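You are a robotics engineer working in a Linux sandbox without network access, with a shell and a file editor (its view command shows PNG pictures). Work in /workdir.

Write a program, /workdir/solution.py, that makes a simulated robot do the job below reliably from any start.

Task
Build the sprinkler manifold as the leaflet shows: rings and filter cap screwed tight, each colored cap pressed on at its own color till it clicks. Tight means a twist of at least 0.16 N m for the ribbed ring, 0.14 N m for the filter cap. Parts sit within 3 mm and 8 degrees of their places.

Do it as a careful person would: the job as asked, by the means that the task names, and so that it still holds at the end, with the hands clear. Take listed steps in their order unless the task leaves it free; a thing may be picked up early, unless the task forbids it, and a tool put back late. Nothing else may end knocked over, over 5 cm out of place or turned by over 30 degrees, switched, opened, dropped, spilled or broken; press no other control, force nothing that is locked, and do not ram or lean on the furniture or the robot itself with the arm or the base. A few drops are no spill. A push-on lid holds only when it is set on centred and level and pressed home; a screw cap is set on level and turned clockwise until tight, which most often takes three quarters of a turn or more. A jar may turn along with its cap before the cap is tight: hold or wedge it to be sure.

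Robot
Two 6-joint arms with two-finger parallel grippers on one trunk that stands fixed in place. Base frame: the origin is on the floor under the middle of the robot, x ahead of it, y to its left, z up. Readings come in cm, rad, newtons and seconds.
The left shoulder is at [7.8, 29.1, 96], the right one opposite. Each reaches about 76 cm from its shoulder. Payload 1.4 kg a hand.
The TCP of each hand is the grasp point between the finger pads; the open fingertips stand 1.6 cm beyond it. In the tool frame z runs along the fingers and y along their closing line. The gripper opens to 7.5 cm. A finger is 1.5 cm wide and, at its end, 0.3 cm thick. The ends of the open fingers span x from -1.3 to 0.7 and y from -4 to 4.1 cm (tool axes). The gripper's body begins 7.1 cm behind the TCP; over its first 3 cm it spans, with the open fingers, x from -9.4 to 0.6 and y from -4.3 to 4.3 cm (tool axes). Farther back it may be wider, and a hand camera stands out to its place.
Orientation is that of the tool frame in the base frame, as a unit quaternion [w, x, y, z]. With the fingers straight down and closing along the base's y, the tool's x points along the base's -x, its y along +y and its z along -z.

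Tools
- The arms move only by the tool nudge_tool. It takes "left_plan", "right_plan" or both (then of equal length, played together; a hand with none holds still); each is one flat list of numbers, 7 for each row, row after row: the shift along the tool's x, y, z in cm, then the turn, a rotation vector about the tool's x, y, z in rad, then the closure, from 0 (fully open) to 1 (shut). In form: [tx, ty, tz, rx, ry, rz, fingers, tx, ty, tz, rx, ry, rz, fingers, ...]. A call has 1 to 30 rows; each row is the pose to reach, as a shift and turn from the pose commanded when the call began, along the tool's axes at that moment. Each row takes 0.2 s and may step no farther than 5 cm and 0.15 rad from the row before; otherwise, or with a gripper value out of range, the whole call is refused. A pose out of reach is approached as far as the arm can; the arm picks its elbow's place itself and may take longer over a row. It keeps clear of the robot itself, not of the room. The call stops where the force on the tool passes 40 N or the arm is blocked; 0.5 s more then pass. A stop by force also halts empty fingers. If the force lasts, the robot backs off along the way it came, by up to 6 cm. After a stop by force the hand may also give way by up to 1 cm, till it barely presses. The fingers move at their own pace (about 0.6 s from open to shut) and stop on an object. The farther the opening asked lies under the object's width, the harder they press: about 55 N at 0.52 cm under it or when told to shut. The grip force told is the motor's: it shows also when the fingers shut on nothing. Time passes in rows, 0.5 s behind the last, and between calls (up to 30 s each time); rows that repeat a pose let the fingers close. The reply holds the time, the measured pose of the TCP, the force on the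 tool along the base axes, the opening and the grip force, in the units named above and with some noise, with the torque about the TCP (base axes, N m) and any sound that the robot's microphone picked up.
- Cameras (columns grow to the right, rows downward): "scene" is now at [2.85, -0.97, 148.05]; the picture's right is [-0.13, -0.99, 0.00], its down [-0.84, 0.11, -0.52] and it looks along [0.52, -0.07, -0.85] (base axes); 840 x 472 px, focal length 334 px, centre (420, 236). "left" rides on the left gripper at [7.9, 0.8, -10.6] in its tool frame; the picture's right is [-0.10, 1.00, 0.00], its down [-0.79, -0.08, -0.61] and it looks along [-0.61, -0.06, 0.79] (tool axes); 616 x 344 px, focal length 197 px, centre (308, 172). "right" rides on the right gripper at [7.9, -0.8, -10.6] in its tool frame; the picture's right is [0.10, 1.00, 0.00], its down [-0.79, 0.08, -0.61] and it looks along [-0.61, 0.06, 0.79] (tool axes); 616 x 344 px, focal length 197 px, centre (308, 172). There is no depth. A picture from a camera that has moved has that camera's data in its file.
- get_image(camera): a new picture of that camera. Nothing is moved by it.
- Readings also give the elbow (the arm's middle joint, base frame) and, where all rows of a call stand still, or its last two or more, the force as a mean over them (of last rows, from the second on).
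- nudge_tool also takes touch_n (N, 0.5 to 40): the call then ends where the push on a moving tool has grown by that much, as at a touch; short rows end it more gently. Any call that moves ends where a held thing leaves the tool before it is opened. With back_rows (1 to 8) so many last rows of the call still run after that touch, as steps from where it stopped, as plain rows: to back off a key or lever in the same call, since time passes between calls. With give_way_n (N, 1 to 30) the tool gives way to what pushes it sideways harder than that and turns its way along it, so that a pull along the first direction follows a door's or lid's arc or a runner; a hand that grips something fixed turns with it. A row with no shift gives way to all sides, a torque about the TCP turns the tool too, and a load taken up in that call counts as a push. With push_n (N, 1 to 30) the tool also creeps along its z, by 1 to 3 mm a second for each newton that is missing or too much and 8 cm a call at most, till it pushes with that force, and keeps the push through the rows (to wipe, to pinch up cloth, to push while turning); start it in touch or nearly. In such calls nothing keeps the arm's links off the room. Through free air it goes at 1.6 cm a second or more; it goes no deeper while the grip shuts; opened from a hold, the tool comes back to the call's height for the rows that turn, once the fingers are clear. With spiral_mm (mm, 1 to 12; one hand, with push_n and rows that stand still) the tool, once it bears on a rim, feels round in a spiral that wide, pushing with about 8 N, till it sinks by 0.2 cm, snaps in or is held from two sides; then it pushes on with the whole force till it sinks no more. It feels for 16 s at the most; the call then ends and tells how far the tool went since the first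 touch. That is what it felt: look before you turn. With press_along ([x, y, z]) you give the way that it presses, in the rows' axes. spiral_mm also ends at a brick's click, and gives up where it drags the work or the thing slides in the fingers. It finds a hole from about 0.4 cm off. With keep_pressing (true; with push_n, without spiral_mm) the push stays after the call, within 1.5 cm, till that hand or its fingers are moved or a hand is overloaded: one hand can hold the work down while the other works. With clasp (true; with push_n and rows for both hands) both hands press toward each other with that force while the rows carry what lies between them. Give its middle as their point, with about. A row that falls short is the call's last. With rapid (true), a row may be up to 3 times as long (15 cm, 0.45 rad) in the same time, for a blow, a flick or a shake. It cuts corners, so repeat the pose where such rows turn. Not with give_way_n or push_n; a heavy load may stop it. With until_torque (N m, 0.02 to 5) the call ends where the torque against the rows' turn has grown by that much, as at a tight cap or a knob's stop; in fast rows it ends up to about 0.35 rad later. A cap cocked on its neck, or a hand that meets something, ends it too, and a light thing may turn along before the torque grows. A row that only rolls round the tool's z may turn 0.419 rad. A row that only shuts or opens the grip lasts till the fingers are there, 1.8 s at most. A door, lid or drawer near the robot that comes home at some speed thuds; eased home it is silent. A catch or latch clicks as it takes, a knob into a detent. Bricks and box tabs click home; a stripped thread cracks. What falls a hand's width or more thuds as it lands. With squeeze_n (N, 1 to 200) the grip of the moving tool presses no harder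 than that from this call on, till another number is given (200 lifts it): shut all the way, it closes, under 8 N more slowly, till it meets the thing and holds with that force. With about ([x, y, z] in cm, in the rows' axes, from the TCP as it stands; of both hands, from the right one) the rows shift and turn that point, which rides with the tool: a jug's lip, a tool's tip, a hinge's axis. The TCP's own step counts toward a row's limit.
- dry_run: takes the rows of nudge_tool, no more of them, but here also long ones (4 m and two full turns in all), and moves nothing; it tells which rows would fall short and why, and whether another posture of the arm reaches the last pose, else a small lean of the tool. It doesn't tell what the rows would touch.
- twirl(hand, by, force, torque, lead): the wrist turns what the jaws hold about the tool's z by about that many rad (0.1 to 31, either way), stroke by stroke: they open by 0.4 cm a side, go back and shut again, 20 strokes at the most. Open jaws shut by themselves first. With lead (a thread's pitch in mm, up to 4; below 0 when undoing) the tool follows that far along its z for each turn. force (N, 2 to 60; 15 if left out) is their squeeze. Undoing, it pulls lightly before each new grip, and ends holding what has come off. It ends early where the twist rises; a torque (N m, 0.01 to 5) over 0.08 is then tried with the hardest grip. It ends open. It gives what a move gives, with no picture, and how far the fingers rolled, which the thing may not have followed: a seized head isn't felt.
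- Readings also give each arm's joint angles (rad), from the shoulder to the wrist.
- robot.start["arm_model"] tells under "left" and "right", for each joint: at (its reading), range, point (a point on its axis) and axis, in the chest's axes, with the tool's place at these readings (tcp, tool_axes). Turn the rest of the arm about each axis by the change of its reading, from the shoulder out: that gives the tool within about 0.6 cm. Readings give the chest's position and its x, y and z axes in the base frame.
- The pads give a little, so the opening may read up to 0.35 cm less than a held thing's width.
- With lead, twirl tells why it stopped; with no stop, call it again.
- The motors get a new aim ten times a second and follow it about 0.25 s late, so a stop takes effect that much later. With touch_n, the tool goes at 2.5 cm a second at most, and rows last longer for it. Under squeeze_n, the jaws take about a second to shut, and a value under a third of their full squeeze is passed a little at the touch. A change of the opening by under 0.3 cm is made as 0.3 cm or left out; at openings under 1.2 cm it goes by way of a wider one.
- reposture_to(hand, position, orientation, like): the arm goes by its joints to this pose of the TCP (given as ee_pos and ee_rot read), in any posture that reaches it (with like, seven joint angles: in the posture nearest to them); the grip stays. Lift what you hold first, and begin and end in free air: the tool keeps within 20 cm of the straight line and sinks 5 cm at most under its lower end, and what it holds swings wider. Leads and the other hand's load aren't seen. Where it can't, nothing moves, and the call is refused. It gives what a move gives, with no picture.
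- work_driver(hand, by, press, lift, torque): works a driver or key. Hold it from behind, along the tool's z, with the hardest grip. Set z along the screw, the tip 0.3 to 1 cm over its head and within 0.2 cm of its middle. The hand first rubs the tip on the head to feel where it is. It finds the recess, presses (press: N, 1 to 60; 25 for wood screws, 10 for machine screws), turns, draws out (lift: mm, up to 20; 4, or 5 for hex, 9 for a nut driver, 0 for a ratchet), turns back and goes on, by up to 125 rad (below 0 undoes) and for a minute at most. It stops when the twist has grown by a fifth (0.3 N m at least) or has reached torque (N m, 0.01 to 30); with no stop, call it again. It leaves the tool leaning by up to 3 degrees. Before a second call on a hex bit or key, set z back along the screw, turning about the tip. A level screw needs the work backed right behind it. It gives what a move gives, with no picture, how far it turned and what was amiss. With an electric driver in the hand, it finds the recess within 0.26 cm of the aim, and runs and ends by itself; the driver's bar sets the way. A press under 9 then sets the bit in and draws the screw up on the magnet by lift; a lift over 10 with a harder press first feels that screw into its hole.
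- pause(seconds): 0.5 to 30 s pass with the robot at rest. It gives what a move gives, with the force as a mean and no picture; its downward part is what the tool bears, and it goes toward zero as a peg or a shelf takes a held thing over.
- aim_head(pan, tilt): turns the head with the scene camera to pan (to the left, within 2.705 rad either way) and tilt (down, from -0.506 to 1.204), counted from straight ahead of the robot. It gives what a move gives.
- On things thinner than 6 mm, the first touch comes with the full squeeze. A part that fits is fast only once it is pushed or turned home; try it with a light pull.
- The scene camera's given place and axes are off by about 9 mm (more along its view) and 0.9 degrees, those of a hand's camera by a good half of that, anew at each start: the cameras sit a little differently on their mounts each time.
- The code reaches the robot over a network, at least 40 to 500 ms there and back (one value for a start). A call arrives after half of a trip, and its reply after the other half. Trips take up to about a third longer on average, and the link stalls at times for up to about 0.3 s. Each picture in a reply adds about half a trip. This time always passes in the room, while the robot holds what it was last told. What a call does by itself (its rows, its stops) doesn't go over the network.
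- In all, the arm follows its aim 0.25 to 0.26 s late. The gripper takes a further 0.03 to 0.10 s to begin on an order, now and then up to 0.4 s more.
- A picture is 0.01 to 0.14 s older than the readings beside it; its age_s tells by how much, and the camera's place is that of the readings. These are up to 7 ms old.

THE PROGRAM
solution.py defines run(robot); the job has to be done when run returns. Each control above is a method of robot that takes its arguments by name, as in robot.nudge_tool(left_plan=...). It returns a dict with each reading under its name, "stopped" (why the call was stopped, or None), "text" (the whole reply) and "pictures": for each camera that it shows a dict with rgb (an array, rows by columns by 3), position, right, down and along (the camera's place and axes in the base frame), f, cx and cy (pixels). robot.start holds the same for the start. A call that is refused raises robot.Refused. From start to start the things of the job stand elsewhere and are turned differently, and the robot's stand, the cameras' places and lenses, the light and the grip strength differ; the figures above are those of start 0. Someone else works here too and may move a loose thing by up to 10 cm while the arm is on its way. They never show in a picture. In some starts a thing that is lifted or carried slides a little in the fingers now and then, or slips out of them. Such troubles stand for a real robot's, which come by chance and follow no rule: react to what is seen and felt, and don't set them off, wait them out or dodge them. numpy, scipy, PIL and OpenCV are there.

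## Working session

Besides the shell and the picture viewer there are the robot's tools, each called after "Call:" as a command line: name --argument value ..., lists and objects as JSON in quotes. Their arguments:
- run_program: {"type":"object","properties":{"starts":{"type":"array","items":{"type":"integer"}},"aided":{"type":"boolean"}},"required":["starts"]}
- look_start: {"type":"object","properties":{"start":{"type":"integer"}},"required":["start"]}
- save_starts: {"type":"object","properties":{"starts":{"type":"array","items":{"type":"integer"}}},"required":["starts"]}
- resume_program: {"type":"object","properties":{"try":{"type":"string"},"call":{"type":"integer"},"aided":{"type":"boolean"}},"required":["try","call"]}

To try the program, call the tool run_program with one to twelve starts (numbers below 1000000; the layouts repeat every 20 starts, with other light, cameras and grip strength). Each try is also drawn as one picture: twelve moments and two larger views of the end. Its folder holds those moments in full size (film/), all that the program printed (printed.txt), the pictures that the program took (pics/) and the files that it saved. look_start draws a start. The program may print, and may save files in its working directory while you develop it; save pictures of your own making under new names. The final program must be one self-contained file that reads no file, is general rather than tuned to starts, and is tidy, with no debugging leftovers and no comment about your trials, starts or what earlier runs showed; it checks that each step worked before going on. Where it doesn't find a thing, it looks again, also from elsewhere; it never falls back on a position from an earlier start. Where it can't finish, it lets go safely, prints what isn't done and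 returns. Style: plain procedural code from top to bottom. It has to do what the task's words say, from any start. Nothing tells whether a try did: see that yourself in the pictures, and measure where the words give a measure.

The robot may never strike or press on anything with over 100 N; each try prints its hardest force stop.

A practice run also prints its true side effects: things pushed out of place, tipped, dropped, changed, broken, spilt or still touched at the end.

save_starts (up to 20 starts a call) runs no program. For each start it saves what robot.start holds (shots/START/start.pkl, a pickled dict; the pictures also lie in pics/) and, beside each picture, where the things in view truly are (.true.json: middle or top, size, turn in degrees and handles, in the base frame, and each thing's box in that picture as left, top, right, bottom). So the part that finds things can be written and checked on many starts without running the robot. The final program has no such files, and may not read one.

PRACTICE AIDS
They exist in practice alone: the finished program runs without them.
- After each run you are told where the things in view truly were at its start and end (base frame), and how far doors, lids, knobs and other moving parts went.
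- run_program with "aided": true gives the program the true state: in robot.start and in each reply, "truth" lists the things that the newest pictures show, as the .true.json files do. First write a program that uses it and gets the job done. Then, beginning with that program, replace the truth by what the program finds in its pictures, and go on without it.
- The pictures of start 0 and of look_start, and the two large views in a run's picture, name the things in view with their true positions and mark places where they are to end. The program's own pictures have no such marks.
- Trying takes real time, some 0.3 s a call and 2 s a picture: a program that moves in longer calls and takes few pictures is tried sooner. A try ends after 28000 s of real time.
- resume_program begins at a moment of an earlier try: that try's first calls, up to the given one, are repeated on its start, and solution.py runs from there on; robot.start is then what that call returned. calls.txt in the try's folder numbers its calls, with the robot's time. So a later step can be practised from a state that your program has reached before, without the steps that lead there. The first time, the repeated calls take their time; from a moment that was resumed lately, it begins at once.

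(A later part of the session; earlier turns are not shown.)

```bash
cd /workdir; ls; wc -l src/*.py exp/*.py dev/*.py; cat build.py; cat src/10_model.py
```

```text
build.py
dev
exp
mm.py
pics
runs
shots
solution.py
src
src_old1
start0
   144 src/10_model.py
   210 src/20_vision.py
   128 src/25_parts.py
   225 src/30_arm.py
    89 src/40_space.py
   277 src/50_handle.py
    96 src/60_main.py
    23 exp/e1.py
    36 exp/e2.py
    31 exp/e3.py
    35 exp/e4.py
    21 exp/osc.py
    25 exp/pick.py
    23 exp/stiff.py
    32 exp/survey.py
    14 dev/an1.py
    22 dev/an2.py
     9 dev/an3.py
    20 dev/an4.py
    17 dev/an5.py
    27 dev/ba.py
    26 dev/ba0.py
    31 dev/board.py
    12 dev/calls.py
    33 dev/colfit.py
    13 dev/crop.py
    13 dev/det1.py
    21 dev/det2.py
     7 dev/det3.py
    10 dev/det4.py
    10 dev/det5.py
    32 dev/devrun.py
    36 dev/ex.py
    57 dev/fing.py
    17 dev/harness.py
    29 dev/kcal.py
    42 dev/kin.py
    19 dev/labelled.py
    21 dev/plot.py
  1169 dev/prog.py
    37 dev/shapes.py
    24 dev/sheet.py
    26 dev/show.py
    12 dev/shownotes.py
     7 dev/t1.py
     9 dev/t2.py
    17 dev/t3.py
   112 dev/vis.py
  3346 total
"""python3 build.py [extra.py]: joins src/*.py (and a development tail) into solution.py"""
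import sys,glob
s=''.join(open(f).read() for f in sorted(glob.glob('/workdir/src/*.py')))
open('/workdir/dev/prog.py','w').write(s)
for f in sys.argv[1:]: s+='\n\n'+open(f).read()
open('/workdir/solution.py','w').write(s.rstrip()+'\n')
"""Builds the sprinkler manifold in the order of its leaflet.

All places are in the board's frame (cm): the origin is on the table under the middle of the
plate, x points from the labels to the white pipe, y towards the filter, z up.
"""
from types import SimpleNamespace

import cv2
import numpy as np
from scipy.optimize import least_squares
from scipy.spatial.transform import Rotation

cv2.setNumThreads(1)

# ---------------------------------------------------------------- what the things look like

WOOD, OLIVE, GREEN, BLACK = (215, 170, 105), (90, 95, 45), (32, 70, 35), (32, 26, 20)
WHITE, BRASS, GREY, TAN = (235, 220, 198), (190, 120, 30), (112, 105, 94), (200, 146, 86)
STEEL, SHINE, WIRE, MESH, RUST = (150, 135, 110), (225, 220, 210), (190, 162, 138), (135, 113, 108), (120, 80, 25)
ZONE_COLOURS = {"red": (170, 35, 25), "blue": (50, 75, 125), "yellow": (210, 162, 35)}

# A loose part is a stack of tubes: foot, top, outer radius, inner radius, colour.
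SHAPES = {
    "screen": [(0, 0.33, 1.23, 0.94, ZONE_COLOURS["blue"]), (0.33, 5.1, 1.21, 0.94, MESH),
               (5.1, 5.47, 1.23, 0.94, ZONE_COLOURS["blue"])],
    "diaphragm": [(0, 0.27, 1.78, 0, BLACK), (0.27, 0.29, 1.37, 1.02, WHITE), (0.27, 1.45, 0.6, 0, WHITE)],
    "spring": [(0, 1.55, 0.85, 0.66, WIRE)],
    "bonnet": [(0, 0.45, 1.77, 0, BLACK), (0.45, 0.73, 2.23, 0, GREEN), (0.73, 1.99, 1.55, 0, GREEN),
               (1.99, 2.34, 1.34, 0, GREEN), (2.34, 2.52, 0.34, 0, RUST)],
    "filter cap": [(0, 2.6, 2.26, 0, GREY), (2.6, 2.95, 1.95, 0, GREY)],
    "ring": [(0, 1.05, 2.79, 2.35, BLACK), (1.05, 1.28, 2.77, 1.71, BLACK), (1.28, 1.43, 2.68, 1.71, BLACK)],
    "coil": [(0, 0.78, 1.36, 0.57, BLACK), (0.78, 2.05, 1.36, 0.57, TAN), (2.05, 2.8, 1.36, 0.57, BLACK),
             (2.8, 2.95, 1.25, 0.57, BLACK)],
    **{name + " cap": [(0, 1.22, 0.95, 0, rgb), (1.22, 1.4, 0.8, 0, rgb)] for name, rgb in ZONE_COLOURS.items()},
}
COUNTS = {kind: 3 if kind in ("diaphragm", "spring", "bonnet", "ring", "coil") else 1 for kind in SHAPES}

VALVE_Y = (4.31, -4.39, -13.09)
CUP_X, STEM_X, FILTER_Y = 1.6, -4.4, 13.31
PLATE_TOP, CUP_FLOOR, CUP_TOP, STEM_FOOT, STEM_TOP = 1.1, 5.08, 5.99, 4.67, 8.59
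THREAD_LEAD = 0.3
X_AXIS, Y_AXIS, UP = np.eye(3)


def tube(base, axis, length, radius, hole, rgb):
    return [*base, *axis, length, radius, hole, *rgb]


def post(x, y, foot, top, radius, hole, rgb):
    return tube((x, y, foot), UP, top - foot, radius, hole, rgb)


def part_tubes(kind, foot, axis=UP):
    return np.array([tube(foot + a * axis, axis, b - a, *rest) for a, b, *rest in SHAPES[kind]])


def bare_board():
    """The board as tubes and as boxes (low corner, high corner, colour)."""
    pipe_x, pipe_z = 7.39, 2.68
    tubes = [post(CUP_X, FILTER_Y, PLATE_TOP, 6.03, 1.78, 1.35, BLACK),
             post(CUP_X, FILTER_Y, PLATE_TOP, PLATE_TOP + 0.1, 1.35, 0, BLACK),
             tube((pipe_x, -16.65, pipe_z), Y_AXIS, FILTER_Y + 16.65, 1.24, 0, WHITE),
             tube((pipe_x, -16.66, pipe_z), Y_AXIS, 1.6, 1.51, 0, WHITE),
             tube((3.1, FILTER_Y, pipe_z), X_AXIS, pipe_x - 3.1, 1.24, 0, WHITE),
             tube((CUP_X, 14.8, pipe_z), Y_AXIS, 2.02, 1.05, 0, BLACK),
             tube((CUP_X, 16.82, pipe_z), Y_AXIS, 1.18, 1.3, 0, BRASS)]
    boxes = [[-9.88, -18.1, 0, 9.88, 18.1, PLATE_TOP, *OLIVE]]
    for y, rgb in zip(VALVE_Y, ZONE_COLOURS.values()):
        boxes.append([-9.61, y - 3.03, PLATE_TOP, -7.74, y + 3.03, PLATE_TOP + 0.02, *rgb])
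        tubes += [post(CUP_X, y, PLATE_TOP, CUP_FLOOR, 2.01, 0, GREEN),
                  post(CUP_X, y, CUP_FLOOR, CUP_TOP, 2.31, 1.89, GREEN),
                  post(CUP_X, y, CUP_FLOOR, CUP_FLOOR + 0.01, 0.68, 0, BLACK),
                  post(STEM_X, y, pipe_z, STEM_FOOT, 1.24, 0, GREEN),
                  post(STEM_X, y, STEM_FOOT, STEM_TOP - 0.08, 0.49, 0, STEEL),
                  post(STEM_X, y, STEM_TOP - 0.08, STEM_TOP, 0.43, 0, SHINE),
                  tube((-6.27, y, pipe_z), X_AXIS, 10.88, 1.37, 0, GREEN),
                  tube((-7.43, y, pipe_z), X_AXIS, 1.16, 0.95, 0, BRASS),
                  tube((pipe_x, y - 1.7, pipe_z), Y_AXIS, 3.4, 1.51, 0, WHITE),
                  tube((4.61, y, pipe_z), X_AXIS, pipe_x - 4.61, 1.51, 0, WHITE)]
    return np.array(tubes), np.array(boxes)


BOARD_TUBES, BOARD_BOXES = bare_board()
NO_BOXES = BOARD_BOXES[:0]

# A finger's sections along the tool's z: z, lowest x, highest x, thickness.
FINGER = np.array([(1.6, -0.43, 0.69, 0.24), (0.35, -1.58, 0.71, 0.45), (-1.2, -2.57, 0.74, 0.71),
                   (-5.0, -5.2, 0.81, 2.22), (-6.3, -7.5, 0.81, 2.3)])
FULL_OPENING = 7.5


# ---------------------------------------------------------------- small geometry

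inv = np.linalg.inv


def unit(v):
    return v / np.linalg.norm(v, axis=-1, keepdims=True)


def turn(vectors):
    return Rotation.from_rotvec(vectors).as_matrix()


def turn_of(matrices):
    return Rotation.from_matrix(matrices).as_rotvec()


def spin(axis, angles):
    return turn(np.multiply.outer(angles, axis))


def cross(a, b):
    return a[..., [1, 2, 0]] * b[..., [2, 0, 1]] - a[..., [2, 0, 1]] * b[..., [1, 2, 0]]


def grid(*axes):
    return np.stack(np.meshgrid(*axes, indexing="ij"), -1).reshape(-1, len(axes))


def pose_of(position, rotation=np.eye(3)):
    position = np.asarray(position, float)
    pose = np.zeros(np.broadcast_shapes(position.shape[:-1], rotation.shape[:-2]) + (4, 4))
    pose[..., :3, :3], pose[..., :3, 3], pose[..., 3, 3] = rotation, position, 1
    return pose


def motion_pose(motion):
    return pose_of(motion[..., :3], turn(motion[..., 3:]))


def motion_between(a, b):
    """The shift and turn, along the outer axes, that lead from pose a to pose b."""
    return np.concatenate([b[..., :3, 3] - a[..., :3, 3], turn_of(b[..., :3, :3] @ a[..., :3, :3].swapaxes(-1, -2))], -1)


def moved(pose, motion):
    return pose_of(pose[..., :3, 3] + motion[..., :3], turn(motion[..., 3:]) @ pose[..., :3, :3])


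def placed(pose, points):
    return points @ pose[..., :3, :3].swapaxes(-1, -2) + (pose[..., None, :3, 3] if pose.ndim > 2 else pose[:3, 3])
```

```bash
cd /workdir; cat src/20_vision.py src/25_parts.py
```

```text
# ---------------------------------------------------------------- pictures and the model

def make_view(picture):
    """A picture with its camera: C is its place, the columns of R are right, down and along."""
    u, _, v = np.linalg.svd(np.array([picture["right"], picture["down"], picture["along"]]).T)
    rgb = np.asarray(picture["rgb"], np.float32)
    return SimpleNamespace(rgb=rgb, f=picture["f"], centre=np.array([picture["cx"], picture["cy"]]),
                           C=np.array(picture["position"], float), R=u @ v,
                           hidden=np.zeros(rgb.shape[:2], np.uint8))


def project(view, points):
    local = (np.asarray(points) - view.C) @ view.R
    return local[..., :2] / np.maximum(local[..., 2:], 0.5) * view.f + view.centre


def rays(view, pixels):
    return unit(np.c_[(pixels - view.centre) / view.f, np.ones(len(pixels))] @ view.R.T)


def in_sight(view, pixels, margin=4):
    height, width = view.hidden.shape
    inside = ((pixels > margin) & (pixels < [width - margin, height - margin])).all(-1)
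    at = np.where(inside[..., None], pixels, 0).astype(int)
    return inside & (view.hidden[at[..., 1], at[..., 0]] == 0)


def cast(origin, directions, tubes, boxes):
    """Distance (1000 where only the table is met) and expected colour along rays."""
    axis, length, outer, inner = tubes[:, 3:6], tubes[:, 6], tubes[:, 7], tubes[:, 8]
    w = origin - tubes[:, :3]
    wa, da = (w * axis).sum(1), directions @ axis.T
    a, b, c = 1 - da * da + 1e-12, directions @ w.T - wa * da, (w * w).sum(1) - wa * wa
    with np.errstate(invalid="ignore", divide="ignore"):
        walls = [(-b - np.sqrt(b * b - a * (c - outer ** 2))) / a, (-b + np.sqrt(b * b - a * (c - inner ** 2))) / a]
        hits = [np.where((t > 0) & (np.abs(wa + t * da - length / 2) < length / 2), t, 1e3) for t in walls]
        t = (np.where(wa > length, length, 0) - wa) / da
        radial = c + 2 * b * t + a * t * t
        hits.append(np.where((t > 0) & (radial < outer ** 2) & (radial >= inner ** 2), t, 1e3))
    hits = np.hstack(hits)
    n, first = np.arange(len(directions)), hits.argmin(1)
    t = hits[n, first]
    face, k = np.divmod(first, len(tubes))
    upward = np.clip((w[k, 2] + t * directions[:, 2] - (wa[k] + t * da[n, k]) * axis[k, 2]) / outer[k], -1, 1)
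    light = np.choose(face, [0.68 + 0.32 * upward, 0.4, 0.68 + 0.32 * np.abs(axis[k, 2])])
    rgb = np.where(t[:, None] < 1e3, tubes[k, 9:] * light[:, None], WOOD)
    for box in boxes:
        with np.errstate(divide="ignore"):
            low, high = (box[:3] - origin) / directions, (box[3:6] - origin) / directions
        near = np.minimum(low, high)
        entry = near.max(1)
        hit = (entry > 0) & (entry < np.maximum(low, high).min(1)) & (entry < t)
        t[hit] = entry[hit]
        rgb[hit] = box[6:] * np.where(near[hit].argmax(1) == 2, 1, 0.55)[:, None]
    return t, rgb


def outline(view, tubes, boxes, gap):
    """Points, about gap pixels apart, and tangents on all rims, contours and box edges."""
    scale = view.f / gap / np.linalg.norm(tubes[:, :3] + tubes[:, 3:6] * tubes[:, 6:7] / 2 - view.C, axis=1)
    sizes = tubes[:, [7, 7, 8, 8, 6, 6]] * [6.3, 6.3, 6.3, 6.3, 1, 1]
    counts = np.minimum(np.ceil(sizes * scale[:, None] - 0.2), 90).astype(int).ravel()
    which = np.repeat(np.arange(len(counts)), counts)
    share = ((np.arange(len(which)) - (np.cumsum(counts) - counts)[which] + 0.5) / counts[which])[:, None]
    t, edge = tubes[which // 6], (which % 6)[:, None]
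    axis, w = t[:, 3:6], view.C - t[:, :3]
    w = w - (w * axis).sum(1, keepdims=True) * axis
    distance = np.linalg.norm(w, axis=1, keepdims=True)
    e1, e2 = w / distance, cross(axis, w / distance)
    radius = np.where(edge // 2 == 1, t[:, 8:9], t[:, 7:8])
    angle = np.where(edge >= 4, np.arccos(np.minimum(radius / distance, 1)) * (9 - 2 * edge), 2 * np.pi * share)
    points = [t[:, :3] + axis * t[:, 6:7] * np.where(edge >= 4, share, edge % 2)
              + radius * (e1 * np.cos(angle) + e2 * np.sin(angle))]
    tangents = [np.where(edge >= 4, axis, e2 * np.cos(angle) - e1 * np.sin(angle))]
    for box in boxes:
        size = box[3:6] - box[:3]
        scale = view.f / gap / np.linalg.norm(box[:3] + size / 2 - view.C)
        for along, side, level in grid([0, 1], [0, 1], [1, 0] if size[2] > 0.2 else [1]):
            count = int(min(size[along] * scale, 50)) + 1
            shares = np.tile([side, side, float(level)], (count, 1))
            shares[:, along] = (np.arange(count) + 0.5) / count
            points.append(box[:3] + shares * size)
            tangents.append(np.tile(np.eye(3)[along], (count, 1)))
    return np.vstack(points), np.vstack(tangents)


def normals_of(view, points, tangents):
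    return unit(project(view, points + 0.01 * tangents) - project(view, points) + 1e-12)[:, ::-1] * [1, -1]


def clear_edges(view, points, tangents, tubes, boxes, shading=True):
    """Those of the points that should show as plain edges (also by mere shading?), with normal and colour step."""
    keep = in_sight(view, project(view, points)) & ((points - view.C) @ view.R[:, 2] > 2)
    points, tangents = points[keep], tangents[keep]
    keep = cast(view.C, unit(points - view.C), tubes, boxes)[0] > np.linalg.norm(points - view.C, axis=1) - 0.08
    points, normals = points[keep], normals_of(view, points[keep], tangents[keep])
    pixels = project(view, points)
    a, b, c, d = (cast(view.C, rays(view, pixels + k * normals), tubes, boxes)[1] for k in (-1.6, -0.3, 0.3, 1.6))
    size = np.linalg.norm(c - b, axis=1)
    keep = (size > 14) & (np.linalg.norm(a - b, axis=1) + np.linalg.norm(d - c, axis=1) < 0.5 * size)
    keep &= shading | (np.linalg.norm(unit(c) - unit(b), axis=1) > 0.001)
    return points[keep], normals[keep], (c - b)[keep]


def match_edges(view, points, normals, steps, reach):
    """The pixel of the best fitting edge along each normal, and its weight."""
    pixels = project(view, points)
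    if len(points) == 0:
        return pixels, np.zeros(0)
    offsets = np.arange(-reach - 1, reach + 1.01, 0.5)
    profile = 0
    for k in (-1.2, 0, 1.2):
        at = ((pixels + k * normals[:, ::-1] * [1, -1] - 0.5)[:, None] + offsets[:, None] * normals[:, None])
        profile = profile + cv2.remap(view.rgb, at.astype(np.float32), None, cv2.INTER_CUBIC,
                                      borderMode=cv2.BORDER_REPLICATE) / 3
    change = profile[:, 2:] - profile[:, :-2]
    slope = (change * unit(steps)[:, None]).sum(2)
    slope *= np.clip(slope / (np.linalg.norm(change, axis=2) + 1e-6), 0, 1) ** 2
    share = slope[:, 1:-1] / np.linalg.norm(steps, axis=1)[:, None]
    peak = (slope[:, 1:-1] >= slope[:, 2:]) & (slope[:, 1:-1] > slope[:, :-2])
    score = peak * np.minimum(share, 0.6 + 0.1 * share) * np.exp(-0.5 * (offsets[2:-2] / reach) ** 2)
    n, k = np.arange(len(points)), score.argmax(1) + 1
    a, b, c = slope[n, k - 1], slope[n, k], slope[n, k + 1]
    offset = offsets[k + 1] + 0.25 * np.clip((a - c) / np.minimum(a - 2 * b + c, -1e-6), -1, 1)
    weight = np.where((score.max(1) > 0.08) & (b > 3), np.clip(b / 20, 0.2, 1), 0)
    return pixels + offset[:, None] * normals, weight


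def fit_motion(view, find_edges, pivot, prior, reaches):
    """Shifts and turns (about pivot) a model until its edges lie on those of the picture.

    find_edges(move) gives the edges of the model as moved; prior is the information matrix of
    shift and turn. Returns the motion, its information, and how many edges and what share fit.
    """
    motion, information, errors, weight = np.zeros(6), np.zeros((6, 6)), np.zeros(0), np.zeros(0)
    for reach in reaches:
        points, normals, steps = find_edges(motion)
        found, weight = match_edges(view, points, normals, steps, reach)
        levers = (points - pivot - motion[:3]) @ turn(motion[3:])
        for _ in range(5):
            arms = levers @ turn(motion[3:]).T
            points = pivot + motion[:3] + arms
            errors = ((project(view, points) - found) * normals).sum(1)
            local = (points - view.C) @ view.R
            slope = np.c_[normals, -(normals * local[:, :2]).sum(1) / local[:, 2]] * view.f / local[:, 2:] @ view.R.T
            jacobian = np.c_[slope, cross(arms, slope)]
            trust = weight / (1 + (errors / (0.3 * reach)) ** 2) ** 2 / (0.4 * reach) ** 2
            information = jacobian.T @ (jacobian * trust[:, None])
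            motion = motion - np.linalg.solve(information + prior, jacobian.T @ (trust * errors) + prior @ motion)
    count = int(((np.abs(errors) < 0.9) & (weight > 0)).sum())
    return SimpleNamespace(motion=motion, information=information, count=count, share=count / max(len(errors), 1))


def spread(shift, angle):
    """The information matrix of a motion that is known to within these sizes."""
    return np.diag(np.r_[np.broadcast_to(shift, 3), np.broadcast_to(angle, 3)] ** -2.0)


def carried(view, motion, pivot):
    """The view that sees the unmoved model as this view sees the moved one."""
    back = turn(motion[3:]).T
    return SimpleNamespace(**{**vars(view), "C": pivot + back @ (view.C - pivot - motion[:3]), "R": back @ view.R})


def fit_camera(view, tubes, pivot, prior, reaches):
    """Sets the view's camera to where the board fits the picture."""
    def find_edges(motion):
        other = carried(view, motion, pivot)
        points, normals, steps = clear_edges(other, *outline(other, tubes, BOARD_BOXES, 4), tubes, BOARD_BOXES)
        return pivot + motion[:3] + (points - pivot) @ turn(motion[3:]).T, normals, steps

    fit = fit_motion(view, find_edges, pivot, prior, reaches)
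    vars(view).update(vars(carried(view, fit.motion, pivot)))
    return fit


def tones(rgb):
    """Brightness and two colour differences, in which the light's strength is a mere offset."""
    return np.log(rgb + 25.0) @ np.array([[0.3, 1.4, -1.2], [0.5, 0, 2.4], [0.2, -1.4, -1.2]], np.float32)


def coarse_fit(view, motions, blur):
    """Of these motions of the board, takes the one at which its colours best match the picture."""
    spots = grid(np.arange(-13, 13, 1.3), np.arange(-21, 21.1, 1.3), [2.0])
    spots = spots[in_sight(view, project(view, spots))]
    directions = unit(spots - view.C)
    distance, rgb = cast(view.C, directions, BOARD_TUBES, BOARD_BOXES)
    points = view.C + directions * np.minimum(distance, -view.C[2] / directions[:, 2])[:, None]
    expected, picture = tones(rgb), cv2.GaussianBlur(tones(view.rgb), (0, 0), blur)
    expected = expected - expected.mean(0)
    scores = []
    for chunk in np.array_split(motions, len(motions) // 400 + 1):
        pixels = project(view, points @ Rotation.from_rotvec(chunk[:, 3:]).as_matrix().transpose(0, 2, 1) + chunk[:, None, :3])
        seen = cv2.remap(picture, (pixels - 0.5).astype(np.float32), None, cv2.INTER_NEAREST, borderMode=cv2.BORDER_REPLICATE)
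        seen = (seen - seen.mean(1, keepdims=True)) * in_sight(view, pixels, 0)[..., None]
        scores.append((seen * expected).sum((1, 2)) / np.sqrt((seen ** 2).sum((1, 2)) * (expected ** 2).sum() + 1e-6))
    best = np.concatenate(scores).argmax()
    vars(view).update(vars(carried(view, motions[best], np.zeros(3))))


def find_board(view):
    """Looks for the board all over the table; leaves the head's view in the board's frame."""
    view.C = view.C - [55, -10, 74]
    for size, angle, blur in ((2.0, 0.12, 3.0), (0.5, 0.03, 1.2)):
        counts = (10, 17, 5) if size > 1 else (4, 4, 4)
        x, y, yaw = grid(*(np.arange(-n, n + 1) for n in counts)).T
        coarse_fit(view, np.c_[x * size, y * size, 0 * x, 0 * x, 0 * x, yaw * angle], blur)
    return fit_camera(view, BOARD_TUBES, np.zeros(3), spread(2.0, (0.015, 0.015, 0.05)), (4, 3, 2, 2))


# ---------------------------------------------------------------- finding the loose parts

TABLE_X, TABLE_Y, CELL = np.arange(-38, 42, 0.25), np.arange(-70, 80, 0.25), 0.25
RADIUS = {kind: max(t[2] for t in shape) for kind, shape in SHAPES.items()}
HEIGHT = {kind: shape[-1][1] for kind, shape in SHAPES.items()}


def sample(image, pixels):
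    return cv2.remap(image, (pixels - 0.5).astype(np.float32), None, cv2.INTER_LINEAR, borderMode=cv2.BORDER_REPLICATE)


def mask_hulls(view, clouds, width):
    hidden = np.zeros_like(view.hidden)
    for corners in clouds:
        corners = np.linspace(corners, corners[::-1], 12).reshape(-1, 3)
        corners = corners[(corners - view.C) @ view.R[:, 2] > 1]
        if len(corners):
            cv2.fillConvexPoly(hidden, cv2.convexHull(project(view, corners).astype(np.int32)), 1)
    return SimpleNamespace(**{**vars(view), "hidden": view.hidden | cv2.dilate(hidden, np.ones((width, width)))})


def mask_tubes(view, tubes, width=3):
    return mask_hulls(view, [np.vstack([rim(t[:3], t[3:6], t[7]), rim(t[:3] + t[3:6] * t[6], t[3:6], t[7])]) for t in tubes], width)


def table_mask(view, tubes):
    """The view with the plate and these tubes masked out as well."""
    return mask_tubes(mask_hulls(view, [grid(*BOARD_BOXES[0, :6].reshape(2, 3).T)], 3), tubes, 5)


def rim(centre, axis, radius, count=12):
    e1 = unit(cross(axis, np.array([0.6, 0.7, 0.1])))
    angles = np.arange(count)[:, None] * 2 * np.pi / count
    return centre + radius * (e1 * np.cos(angles) + cross(axis, e1) * np.sin(angles))


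def wood_like(rgb, wood):
    light, warmth, green = np.moveaxis(tones(rgb) - tones(wood), -1, 0)
    return (light > -0.7) & (np.abs(warmth + np.clip(light, -0.25, 0.1)) < 0.3) & (np.abs(green) < 0.22)


def contrast(rgb, blur):
    """How a picture, scaled to the usual colour of the wood, differs from the wood."""
    blurred = cv2.GaussianBlur(rgb.astype(np.float32), (0, 0), blur)
    return (tones(blurred + 30) - tones(np.float32(WOOD) + 30)) * np.float32([0.7, 1, 1])


def survey_table(view):
    """The table from above: the places that differ from the wood around, its colour, and the bare cells."""
    cells = grid(TABLE_X, TABLE_Y, [0.7]).reshape(len(TABLE_X), -1, 3)
    pixels = project(view, cells)
    seen = in_sight(view, pixels) & ((cells - view.C) @ view.R[:, 2] > 3)
    seen &= np.linalg.norm(cells - view.C, axis=-1) < 3.8 * view.C[2]
    top = sample(view.rgb, pixels)
    warm = seen & (top[..., 0] > top[..., 1]) & (top[..., 1] > 1.18 * top[..., 2]) & (top[..., 1] > 90)
    wood = np.median(top[warm], axis=0) if warm.any() else np.float32(WOOD)
    bare = seen & wood_like(top, wood)
    around = cv2.GaussianBlur(np.dstack([top, seen + top[..., 0] * 0]) * bare[..., None], (0, 0), 12)
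    on_table = seen & (around[..., 3] > 0.45 * cv2.GaussianBlur(np.float32(seen), (0, 0), 12))
    scaled = np.where(seen[..., None], top * WOOD * around[..., 3:] / (around[..., :3] + 0.01), WOOD)
    odd = cv2.GaussianBlur(np.linalg.norm(contrast(scaled, 1.5), axis=-1) * seen, (0, 0), 2)
    peaks = (odd == cv2.dilate(odd, np.ones((11, 11)))) & (odd > 0.1) & on_table
    return cells[peaks] * [1, 1, 0], wood, bare


def match_kinds(view, spot, wood, kinds):
    """For each kind: where near the spot it fits the picture best, what that explains, and how well."""
    sight = unit(spot + 1.2 * UP - view.C)
    across = unit(cross(sight, UP))
    steps = np.arange(-32, 33) * 0.22
    window = spot + 1.2 * UP + steps[:, None, None] * cross(across, sight) + steps[:, None] * across
    pixels = project(view, window)
    shown, rgb = in_sight(view, pixels, 1), sample(view.rgb, pixels)
    woody = shown & wood_like(rgb, wood)
    woody[:10] = woody[-10:] = woody[:, :10] = woody[:, -10:] = False
    if woody.sum() < 250:
        return []
    wood = np.median(rgb[woody], axis=0)
    woody = shown & wood_like(rgb, wood)
    seen = contrast(np.where(shown[..., None], rgb, wood) * WOOD / wood, 1.0) * shown[..., None]
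    blur = np.hypot(1.0, 0.6 / np.linalg.norm(pixels[32, 33] - pixels[32, 32]))
    directions, found = unit(window[12:-12, 12:-12].reshape(-1, 3) - view.C), []
    for kind in kinds:
        distance, expected = cast(view.C, directions, part_tubes(kind, spot), NO_BOXES)
        expected = contrast(expected.reshape(41, 41, 3), blur)
        energy = (expected ** 2).sum(-1)
        in_view = cv2.matchTemplate(np.float32(shown), energy, cv2.TM_CCORR) + 1e-3
        agreement = cv2.matchTemplate(seen, expected, cv2.TM_CCORR)
        strength = np.clip(agreement / in_view, 0.7, 1.4)
        near, wider = (cv2.dilate(np.uint8(distance < 1e3).reshape(41, 41), np.ones((k, k))) > 0 for k in (5, 9))
        covers_spot = near[32:7:-1, 32:7:-1]
        gain = np.where(covers_spot & (in_view > 0.45 * energy.sum()), 2 * strength * agreement - strength ** 2 * in_view, -1)
        i, j = np.unravel_index(gain.argmax(), gain.shape)
        there = np.s_[i:i + 41, j:j + 41]
        ray = window[i + 20, j + 20] - view.C
        found.append(SimpleNamespace(
            kind=kind, at=(view.C + ray * (1.2 - view.C[2]) / ray[2]) * [1, 1, 0], gain=gain[i, j],
            share=gain[i, j] / ((seen[there][near] ** 2).sum() + 0.5), strength=agreement[i, j] / in_view[i, j],
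            alone=woody[there][wider & ~near].sum() / (shown[there][wider & ~near].sum() + 1), whole=in_view[i, j] / energy.sum()))
    return found


def detect(view, tubes, near=np.zeros(3), within=1e3):
    """The loose parts that this view shows on the table; the plainest are masked out first."""
    view, found = table_mask(view, tubes), []
    for least in (0.75, 0.45):
        spots, wood, _ = survey_table(view)
        matches = [match for spot in spots if np.linalg.norm(spot - near) < within
                   for match in match_kinds(view, spot, wood, SHAPES)
                   if match.share > least and match.alone > 0.5 and 0.5 < match.strength < 2]
        for match in sorted(matches, key=lambda m: -m.gain * m.share):
            apart = all(np.linalg.norm(match.at - other.at) > RADIUS[match.kind] + RADIUS[other.kind] - 0.4 for other in found)
            if apart and in_sight(view, project(view, match.at + UP * HEIGHT[match.kind] * 0.8), 0):
                found.append(match)
                view = mask_tubes(view, part_tubes(match.kind, match.at))
    return sorted(found, key=lambda m: -m.share * m.whole)


def locate(view, tubes, kind, near):
    """Where a part of this kind, last seen near this place, stands in the view; None if it is not there."""
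    view = table_mask(view, tubes)
    spots, wood, _ = survey_table(view)
    spots = [near] + [spot for spot in spots if np.linalg.norm(spot - near) < 3.5]
    matches = [match for spot in spots for match in match_kinds(view, spot, wood, [kind])
               if match.share > 0.3 and 0.4 < match.strength < 3]
    return max(matches, key=lambda match: match.share).at if matches else None
```

```bash
cd /workdir; cat src/30_arm.py src/40_space.py
```

```text
# ---------------------------------------------------------------- the arms

SIDES = {"left": 1, "right": -1}
ARM_LINKS = np.array([(0, 26.4), (-6, 24.5), (0, 7.4)])
WRIST_TO_TCP = np.array([4.4, 0, 16.62])
FINGERS_DOWN = np.diag([-1.0, 1, -1])
JOINT_LOW = np.array([-2.0, -1.4, 0.42, -1.45, -1.4, -1.95])
JOINT_HIGH = np.array([2.0, 1.95, 2.9, 1.45, 1.4, 1.95])
# How far the true arm may differ from its readings: its base, its joints, its hand.
ERROR_SIZES = np.r_[1.5, 1.5, 1.5, 0.012, 0.012, 0.03, [0.05] * 6, [0.25] * 3, [0.01] * 3]


def forward(q):
    """The tool's pose in the arm's own frame."""
    pitch = np.cumsum(q[..., 1:4], -1)
    out = 2 + np.cos(pitch) @ ARM_LINKS[:, 0] + np.sin(pitch) @ ARM_LINKS[:, 1]
    up = np.cos(pitch) @ ARM_LINKS[:, 1] - np.sin(pitch) @ ARM_LINKS[:, 0]
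    rotation = spin(UP, q[..., 0]) @ spin(Y_AXIS, pitch[..., 2]) @ spin(X_AXIS, q[..., 4]) @ spin(UP, q[..., 5])
    return pose_of(np.stack([out * np.cos(q[..., 0]), out * np.sin(q[..., 0]), up], -1) + rotation @ WRIST_TO_TCP, rotation)


def inverse(pose):
    """The joint angles for a pose; out of reach, those of the stretched arm."""
    wrist = pose[..., :3, 3] - pose[..., :3, :3] @ WRIST_TO_TCP
    swing = np.arctan2(wrist[..., 1], wrist[..., 0])
    m = spin(UP, -swing) @ pose[..., :3, :3]
    pitch = np.arctan2(m[..., 0, 2], m[..., 2, 2]) % (2 * np.pi)
    upper, fore, last = np.linalg.norm(ARM_LINKS, axis=1)
    out, up = np.hypot(wrist[..., 0], wrist[..., 1]) - 2 - last * np.sin(pitch), wrist[..., 2] - last * np.cos(pitch)
    bend = np.arccos(np.clip((out ** 2 + up ** 2 - upper ** 2 - fore ** 2) / (2 * upper * fore), -1, 1))
    shoulder = np.arctan2(out, up) - np.arctan2(fore * np.sin(bend), upper + fore * np.cos(bend))
    elbow = bend - np.arctan2(*ARM_LINKS[1])
    return np.stack([swing, shoulder, elbow, pitch - shoulder - elbow, -np.arcsin(np.clip(m[..., 1, 2], -1, 1)),
                     np.arctan2(m[..., 1, 0], m[..., 1, 1])], -1)


def tool_pose(arm, q, errors=None):
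    """Where the tool truly is at these readings."""
    e = arm.errors if errors is None else errors
    return moved(arm.base @ motion_pose(e[:6]) @ forward(q + e[6:12]) @ motion_pose(e[12:]), arm.trim)


def joints_for(arm, pose):
    """The readings at which the tool truly has this pose."""
    e = arm.errors
    return inverse(inv(arm.base @ motion_pose(e[:6])) @ moved(pose, -arm.trim) @ inv(motion_pose(e[12:]))) - e[6:12]


def true_joints(arm, pose):
    origin = arm.base.copy()
    origin[:3, 3] += (tool_pose(arm, arm.first_q) - arm.base @ forward(arm.first_q))[:3, 3]
    return inverse(inv(origin) @ pose)


def joint_room(arm, pose):
    """The least angle that a joint has left at this pose; below zero, the arm cannot stand so."""
    q = np.array([joints_for(arm, pose), true_joints(arm, pose)])
    return np.minimum(q - JOINT_LOW, JOINT_HIGH - q).min((0, -1))


def here(arm):
    return tool_pose(arm, arm.q)


def aimed(arm):
    return tool_pose(arm, arm.aim)


def distance_from(arm, position):
    return np.linalg.norm((position - arm.base[:3, 3])[..., :2], axis=-1)


def facing(arm, position, tilt, yaw=0.0, roll=0.0):
    """The tool at this place, its fingers tilted away from the arm's base (and by yaw to the left)."""
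    away = np.asarray(position, float) - arm.base[:3, 3]
    bearing = np.arctan2(away[..., 1], away[..., 0]) + yaw
    return pose_of(position, spin(UP, bearing) @ spin(-Y_AXIS, tilt) @ FINGERS_DOWN @ spin(UP, roll))


def read_pose(reading, name):
    rotation = Rotation.from_quat(np.roll(reading[name + "_ee_rot"], -1)).as_matrix()
    return pose_of(reading[name + "_ee_pos"], rotation)


def make_arm(name, start, room):
    origin, view = pose_of([6, 30 * SIDES[name], 96]), make_view(start["pictures"][name])
    mount = inv(read_pose(start, name)) @ pose_of(view.C, view.R)
    arm = SimpleNamespace(name=name, origin=origin, base=room @ origin, given_mount=mount, mount=mount,
                          errors=np.zeros(len(ERROR_SIZES)), trim=np.zeros(6), sightings=[], closure=0.0, held=None)
    take_reading(arm, start)
    arm.first_q = arm.aim = arm.q
    return arm


def take_reading(arm, reading):
    arm.q = inverse(inv(arm.origin) @ read_pose(reading, arm.name))
    arm.opening = reading[arm.name + "_opening"]
    arm.force = np.array(reading.get(arm.name + "_mean force", reading[arm.name + "_ft_force"]))
    arm.moment = np.array(reading[arm.name + "_moment"])


def send(job, arm, joints, hold=2, **options):
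    """Plays rows of joint angles, with the arm's closure; the last is held a little."""
    rows = motion_between(np.eye(4), inv(forward(arm.aim)) @ forward(np.array(list(joints) + [joints[-1]] * hold)))
    plan = np.c_[rows, np.full(len(rows), arm.closure)]
    reply = job.robot.nudge_tool(**{arm.name + "_plan": plan.ravel().tolist()}, **options)
    take_reading(arm, reply)
    arm.aim = arm.q if reply["stopped"] else joints[-1]
    return reply


def rows_along(arm, joints, step):
    """Of a dense path of joint angles, rows that are short enough for the robot to follow."""
    poses = tool_pose(arm, joints)
    motions = motion_between(poses[:-1], poses[1:])
    sizes = np.max([np.linalg.norm(motions[:, :3], axis=1) / step, np.linalg.norm(motions[:, 3:], axis=1) / 0.11,
                    np.abs(np.diff(joints, axis=0)).max(1) / 0.16,
                    np.abs(np.diff(true_joints(arm, poses) - joints, axis=0)).max(1) / 0.02], axis=0)
    along = np.r_[0, np.cumsum(sizes + 1e-6)]
    return np.array([np.interp(np.linspace(0, along[-1], int(along[-1]) + 2)[1:], along, q) for q in joints.T]).T


def play(job, arm, joints, step=3.5, **options):
    rows = rows_along(arm, joints, step)
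    for chunk in np.array_split(rows, len(rows) // 27 + 1):
        reply = send(job, arm, chunk, **options)
        if reply["stopped"]:
            break
    return reply


def straight(arm, a, b):
    return joints_for(arm, moved(a, np.linspace(0, motion_between(a, b), 12)))


def move(job, arm, pose, step=1.0, **options):
    return play(job, arm, straight(arm, aimed(arm), pose), step, **options)


def set_jaws(job, arm, opening, **options):
    arm.closure = float(np.clip(1 - opening / FULL_OPENING, 0, 1))
    return send(job, arm, [arm.aim], **options)


# ---------------------------------------------------------------- the hand cameras

def finger_corners(opening, side):
    z, low, high, thickness = FINGER.T
    return np.array([np.c_[x, side * (opening / 2 + 0.05 + y), z] for x in (low, high) for y in (0 * z, thickness)])


def take_picture(job, arm):
    """A new picture of the hand's camera, in the tool's frame."""
    view = make_view(job.robot.get_image(camera=arm.name)["pictures"][arm.name])
    arm.q = inverse(inv(arm.origin) @ pose_of(view.C, view.R) @ inv(arm.given_mount))
    view.C, view.R = arm.mount[:3, 3], arm.mount[:3, :3]
    return view


def fit_mount(arm, view):
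    """Finds where the camera truly sits from the outline of the fingers."""
    points, tangents = [], []
    for side in (-1, 1):
        inner, _, flat, outer = finger_corners(arm.opening, side)
        corners = np.vstack([outer[3::-1], flat[0], inner[:3]])
        for a, b, count in zip(corners, corners[1:], (12, 8, 3, 1, 3, 4, 8)):
            points += list(a + (b - a) * (np.arange(count)[:, None] + 0.5) / count)
            tangents += [side * unit(b - a)] * count
    points, tangents, pivot = np.array(points), np.array(tangents), view.C

    def find_edges(motion):
        shifted = pivot + motion[:3] + (points - pivot) @ turn(motion[3:]).T
        return shifted, normals_of(view, shifted, tangents), np.tile([-100.0, -90, -70], (len(points), 1))

    fit = fit_motion(view, find_edges, pivot, spread(0.4, 0.006), (10, 7, 5, 3, 2, 2))
    other = carried(view, fit.motion, pivot)
    return pose_of(other.C, other.R), fit


def placed_view(arm, view):
    """The picture as placed by the arm's calibration, with the hand masked out."""
    hidden, camera = view.hidden.copy(), here(arm) @ arm.mount
    view.C, view.R = arm.mount[:3, 3], arm.mount[:3, :3]
    for corners in (finger_corners(arm.opening, -1), finger_corners(arm.opening, 1), grid([-9.4, 0.9], [-5, 5], [-6.3, -9])):
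        cv2.fillConvexPoly(hidden, cv2.convexHull(project(view, corners.reshape(-1, 3)).astype(np.int32)), 1)
    return SimpleNamespace(**{**vars(view), "C": camera[:3, 3], "R": camera[:3, :3], "hidden": cv2.dilate(hidden, np.ones((5, 5)))})


def hand_view(job, arm):
    return placed_view(arm, take_picture(job, arm))


def calibrate(arm):
    """Fits the arm's errors to all the poses at which its camera has seen the board."""
    q, cameras, weights = map(np.array, zip(*arm.sightings))
    seen, arm.trim = cameras @ inv(arm.mount), np.zeros(6)

    def misses(errors):
        return np.r_[(weights @ motion_between(seen, tool_pose(arm, q, errors))[..., None]).ravel(), errors / ERROR_SIZES]

    arm.errors = least_squares(misses, arm.errors, x_scale=ERROR_SIZES, loss="soft_l1", f_scale=2, max_nfev=6).x


def sight_board(job, arm, view, learn=True):
    """Fits the view to the board and corrects the arm's calibration by it; tells whether it fitted."""
    pivot, tubes = here(arm)[:3, 3], board_tubes(job)
    if len(arm.sightings) < 3:
        for size, count, blur in ((0.03, 3 if arm.sightings else 6, 4.0), (0.01, 3, 2.0)):
            steps = np.arange(-count, count + 1) * size
            turns = grid(steps, steps, steps)
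            coarse_fit(view, np.c_[view.C - turn(turns) @ view.C, turns], blur)
        fit = fit_camera(view, tubes, pivot, spread(2.0, 0.06), (8, 6, 4, 3, 2))
    else:
        fit = fit_camera(view, tubes, pivot, spread(0.4, 0.015), (5, 3, 2) if learn else (3, 2))
    if fit.count < 80 or fit.share < 0.45:
        return False
    if learn:
        covariance = 4 * inv(fit.information + spread(5, 0.2)) + inv(spread(0.06, 0.003))
        arm.sightings.append((arm.q, pose_of(view.C, view.R), np.linalg.cholesky(inv(covariance)).T))
        calibrate(arm)
    arm.trim = np.zeros(6)
    arm.trim = motion_between(here(arm), pose_of(view.C, view.R) @ inv(arm.mount))
    return True


# ---------------------------------------------------------------- moving without touching anything

TRAVEL_HEIGHT = 12.0


def board_tubes(job):
    return np.vstack([BOARD_TUBES] + [part_tubes(part.kind, part.at) for part in job.built])


def obstacles(job, spare=None):
    """All that stands on the table, as tubes."""
    loose = [post(*part.at[:2], 0, HEIGHT[part.kind] + 0.2, RADIUS[part.kind] + 0.3, 0, WOOD)
             for part in job.loose if part is not spare]
    return np.vstack([board_tubes(job)] + loose + job.walls)


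def hand_balls(arm, opening):
    """The hand as balls in the tool's frame (x, y, z, radius), with a margin that grows away from the tips."""
    z = np.array([1.6, 1.0, 0.35, -0.4, -1.2, -2.1, -3, -4, -5, -6.3])
    low, high, thickness = (np.interp(-z, -FINGER[:, 0], FINGER[:, k]) for k in (1, 2, 3))
    fingers = [np.c_[low + (high - low) * u, side * (opening / 2 + 0.05 + v * thickness), z, 0.15 - 0.07 * z]
               for u, v, side in grid([0, 0.5, 1], [0, 1], [-1, 1])]
    camera = np.array([7.9, 0.8 * SIDES[arm.name], -10.6, 1.9])
    return np.vstack(fingers + [grid([-8, -4.4, -0.8], [-3.2, 0, 3.2], [-8.4], [2.6]), grid([-4.4], [0], [-12, -16, -20, -24], [4.4]),
                                np.linspace([-1, 0, -13, 1.6], camera, 6)])


def clearance(poses, balls, tubes):
    """For each pose of the tool, the least gap between its balls and the table, the plate or a tube."""
    points, radii = placed(poses, balls[:, :3]).astype(np.float32), balls[:, 3]
    plate = np.linalg.norm(np.maximum(np.abs(points) - BOARD_BOXES[0, 3:6], 0), axis=-1)
    gaps = np.minimum(points[..., 2], plate)
    low, high = points.min((0, 1)) - 6, points.max((0, 1)) + 6
    for t in tubes.astype(np.float32):
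        ends = np.array([t[:3], t[:3] + t[3:6] * t[6]])
        if (ends.max(0) + t[7] > low).all() and (ends.min(0) - t[7] < high).all():
            offset = points - t[:3]
            along = offset @ t[3:6]
            across = np.sqrt(np.maximum(np.einsum("ijk,ijk->ij", offset, offset) - along ** 2, 0))
            beside = np.maximum(across - t[7], t[8] - across if t[8] else 0)
            gaps = np.minimum(gaps, np.hypot(np.maximum(beside, 0), np.maximum(np.abs(along - t[6] / 2) - t[6] / 2, 0)))
    return (gaps - radii).min(-1)


def raised(pose, height):
    return moved(pose, np.multiply.outer(height, [0, 0, 1.0, 0, 0, 0]))


def drawn_in(arm, pose, least=0.0):
    """The pose, drawn towards the arm's base by at least this much and till it is well in reach."""
    towards = unit((arm.base - pose)[:3, 3] * [1, 1, 0])
    poses = moved(pose, np.multiply.outer(least + np.arange(0, 12, 0.5), np.r_[towards, 0, 0, 0]))
    room = joint_room(arm, poses)
    return poses[np.argmax(room >= min(0.1, room.max() - 0.02))]


def travel(job, arm, goal):
    """Takes the tool up, across above all things, and down to the goal."""
    balls, start = hand_balls(arm, FULL_OPENING), aimed(arm)
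    if arm.held:
        balls = np.vstack([balls, [*arm.held.pose[:3, 3], RADIUS[arm.held.kind]]])
    ends = [raised(pose, max(TRAVEL_HEIGHT - (placed(pose, balls[:, :3])[:, 2] - balls[:, 3]).min(), 0)) for pose in (start, goal)]
    routes = []
    for pull, lift in grid([0, 6, 12], [0, 4]):
        a, b = (drawn_in(arm, raised(end, lift), pull * (distance_from(arm, end[:3, 3]) > 45)) for end in ends)
        across = np.linspace(joints_for(arm, a), joints_for(arm, b), 24)
        routes.append((clearance(tool_pose(arm, across), balls, obstacles(job)).min(), across, a, b))
        if routes[-1][0] > 1.5:
            break
    _, across, a, b = max(routes, key=lambda route: route[0])
    up, down = drawn_in(arm, ends[0]), drawn_in(arm, ends[1])
    path = [straight(arm, start, up), straight(arm, up, a), across, straight(arm, b, down), straight(arm, down, goal)]
    reply = play(job, arm, np.vstack(path))
    arm.trim = np.zeros(6)
    return reply


def parking_pose(arm):
    position, bearing = ([10, 18, 4], 1.0) if arm.name == "left" else ([6, -24, 4], -1.3)
    return pose_of(position, spin(UP, bearing) @ FINGERS_DOWN)


def park(job, arm):
    """Takes the arm to the side, out of the other arm's way and out of the head's view."""
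    goal = parking_pose(arm)
    if np.linalg.norm((forward(arm.q) - goal)[:3, 3]) > 3:
        travel(job, arm, tool_pose(arm, inverse(goal)))
```

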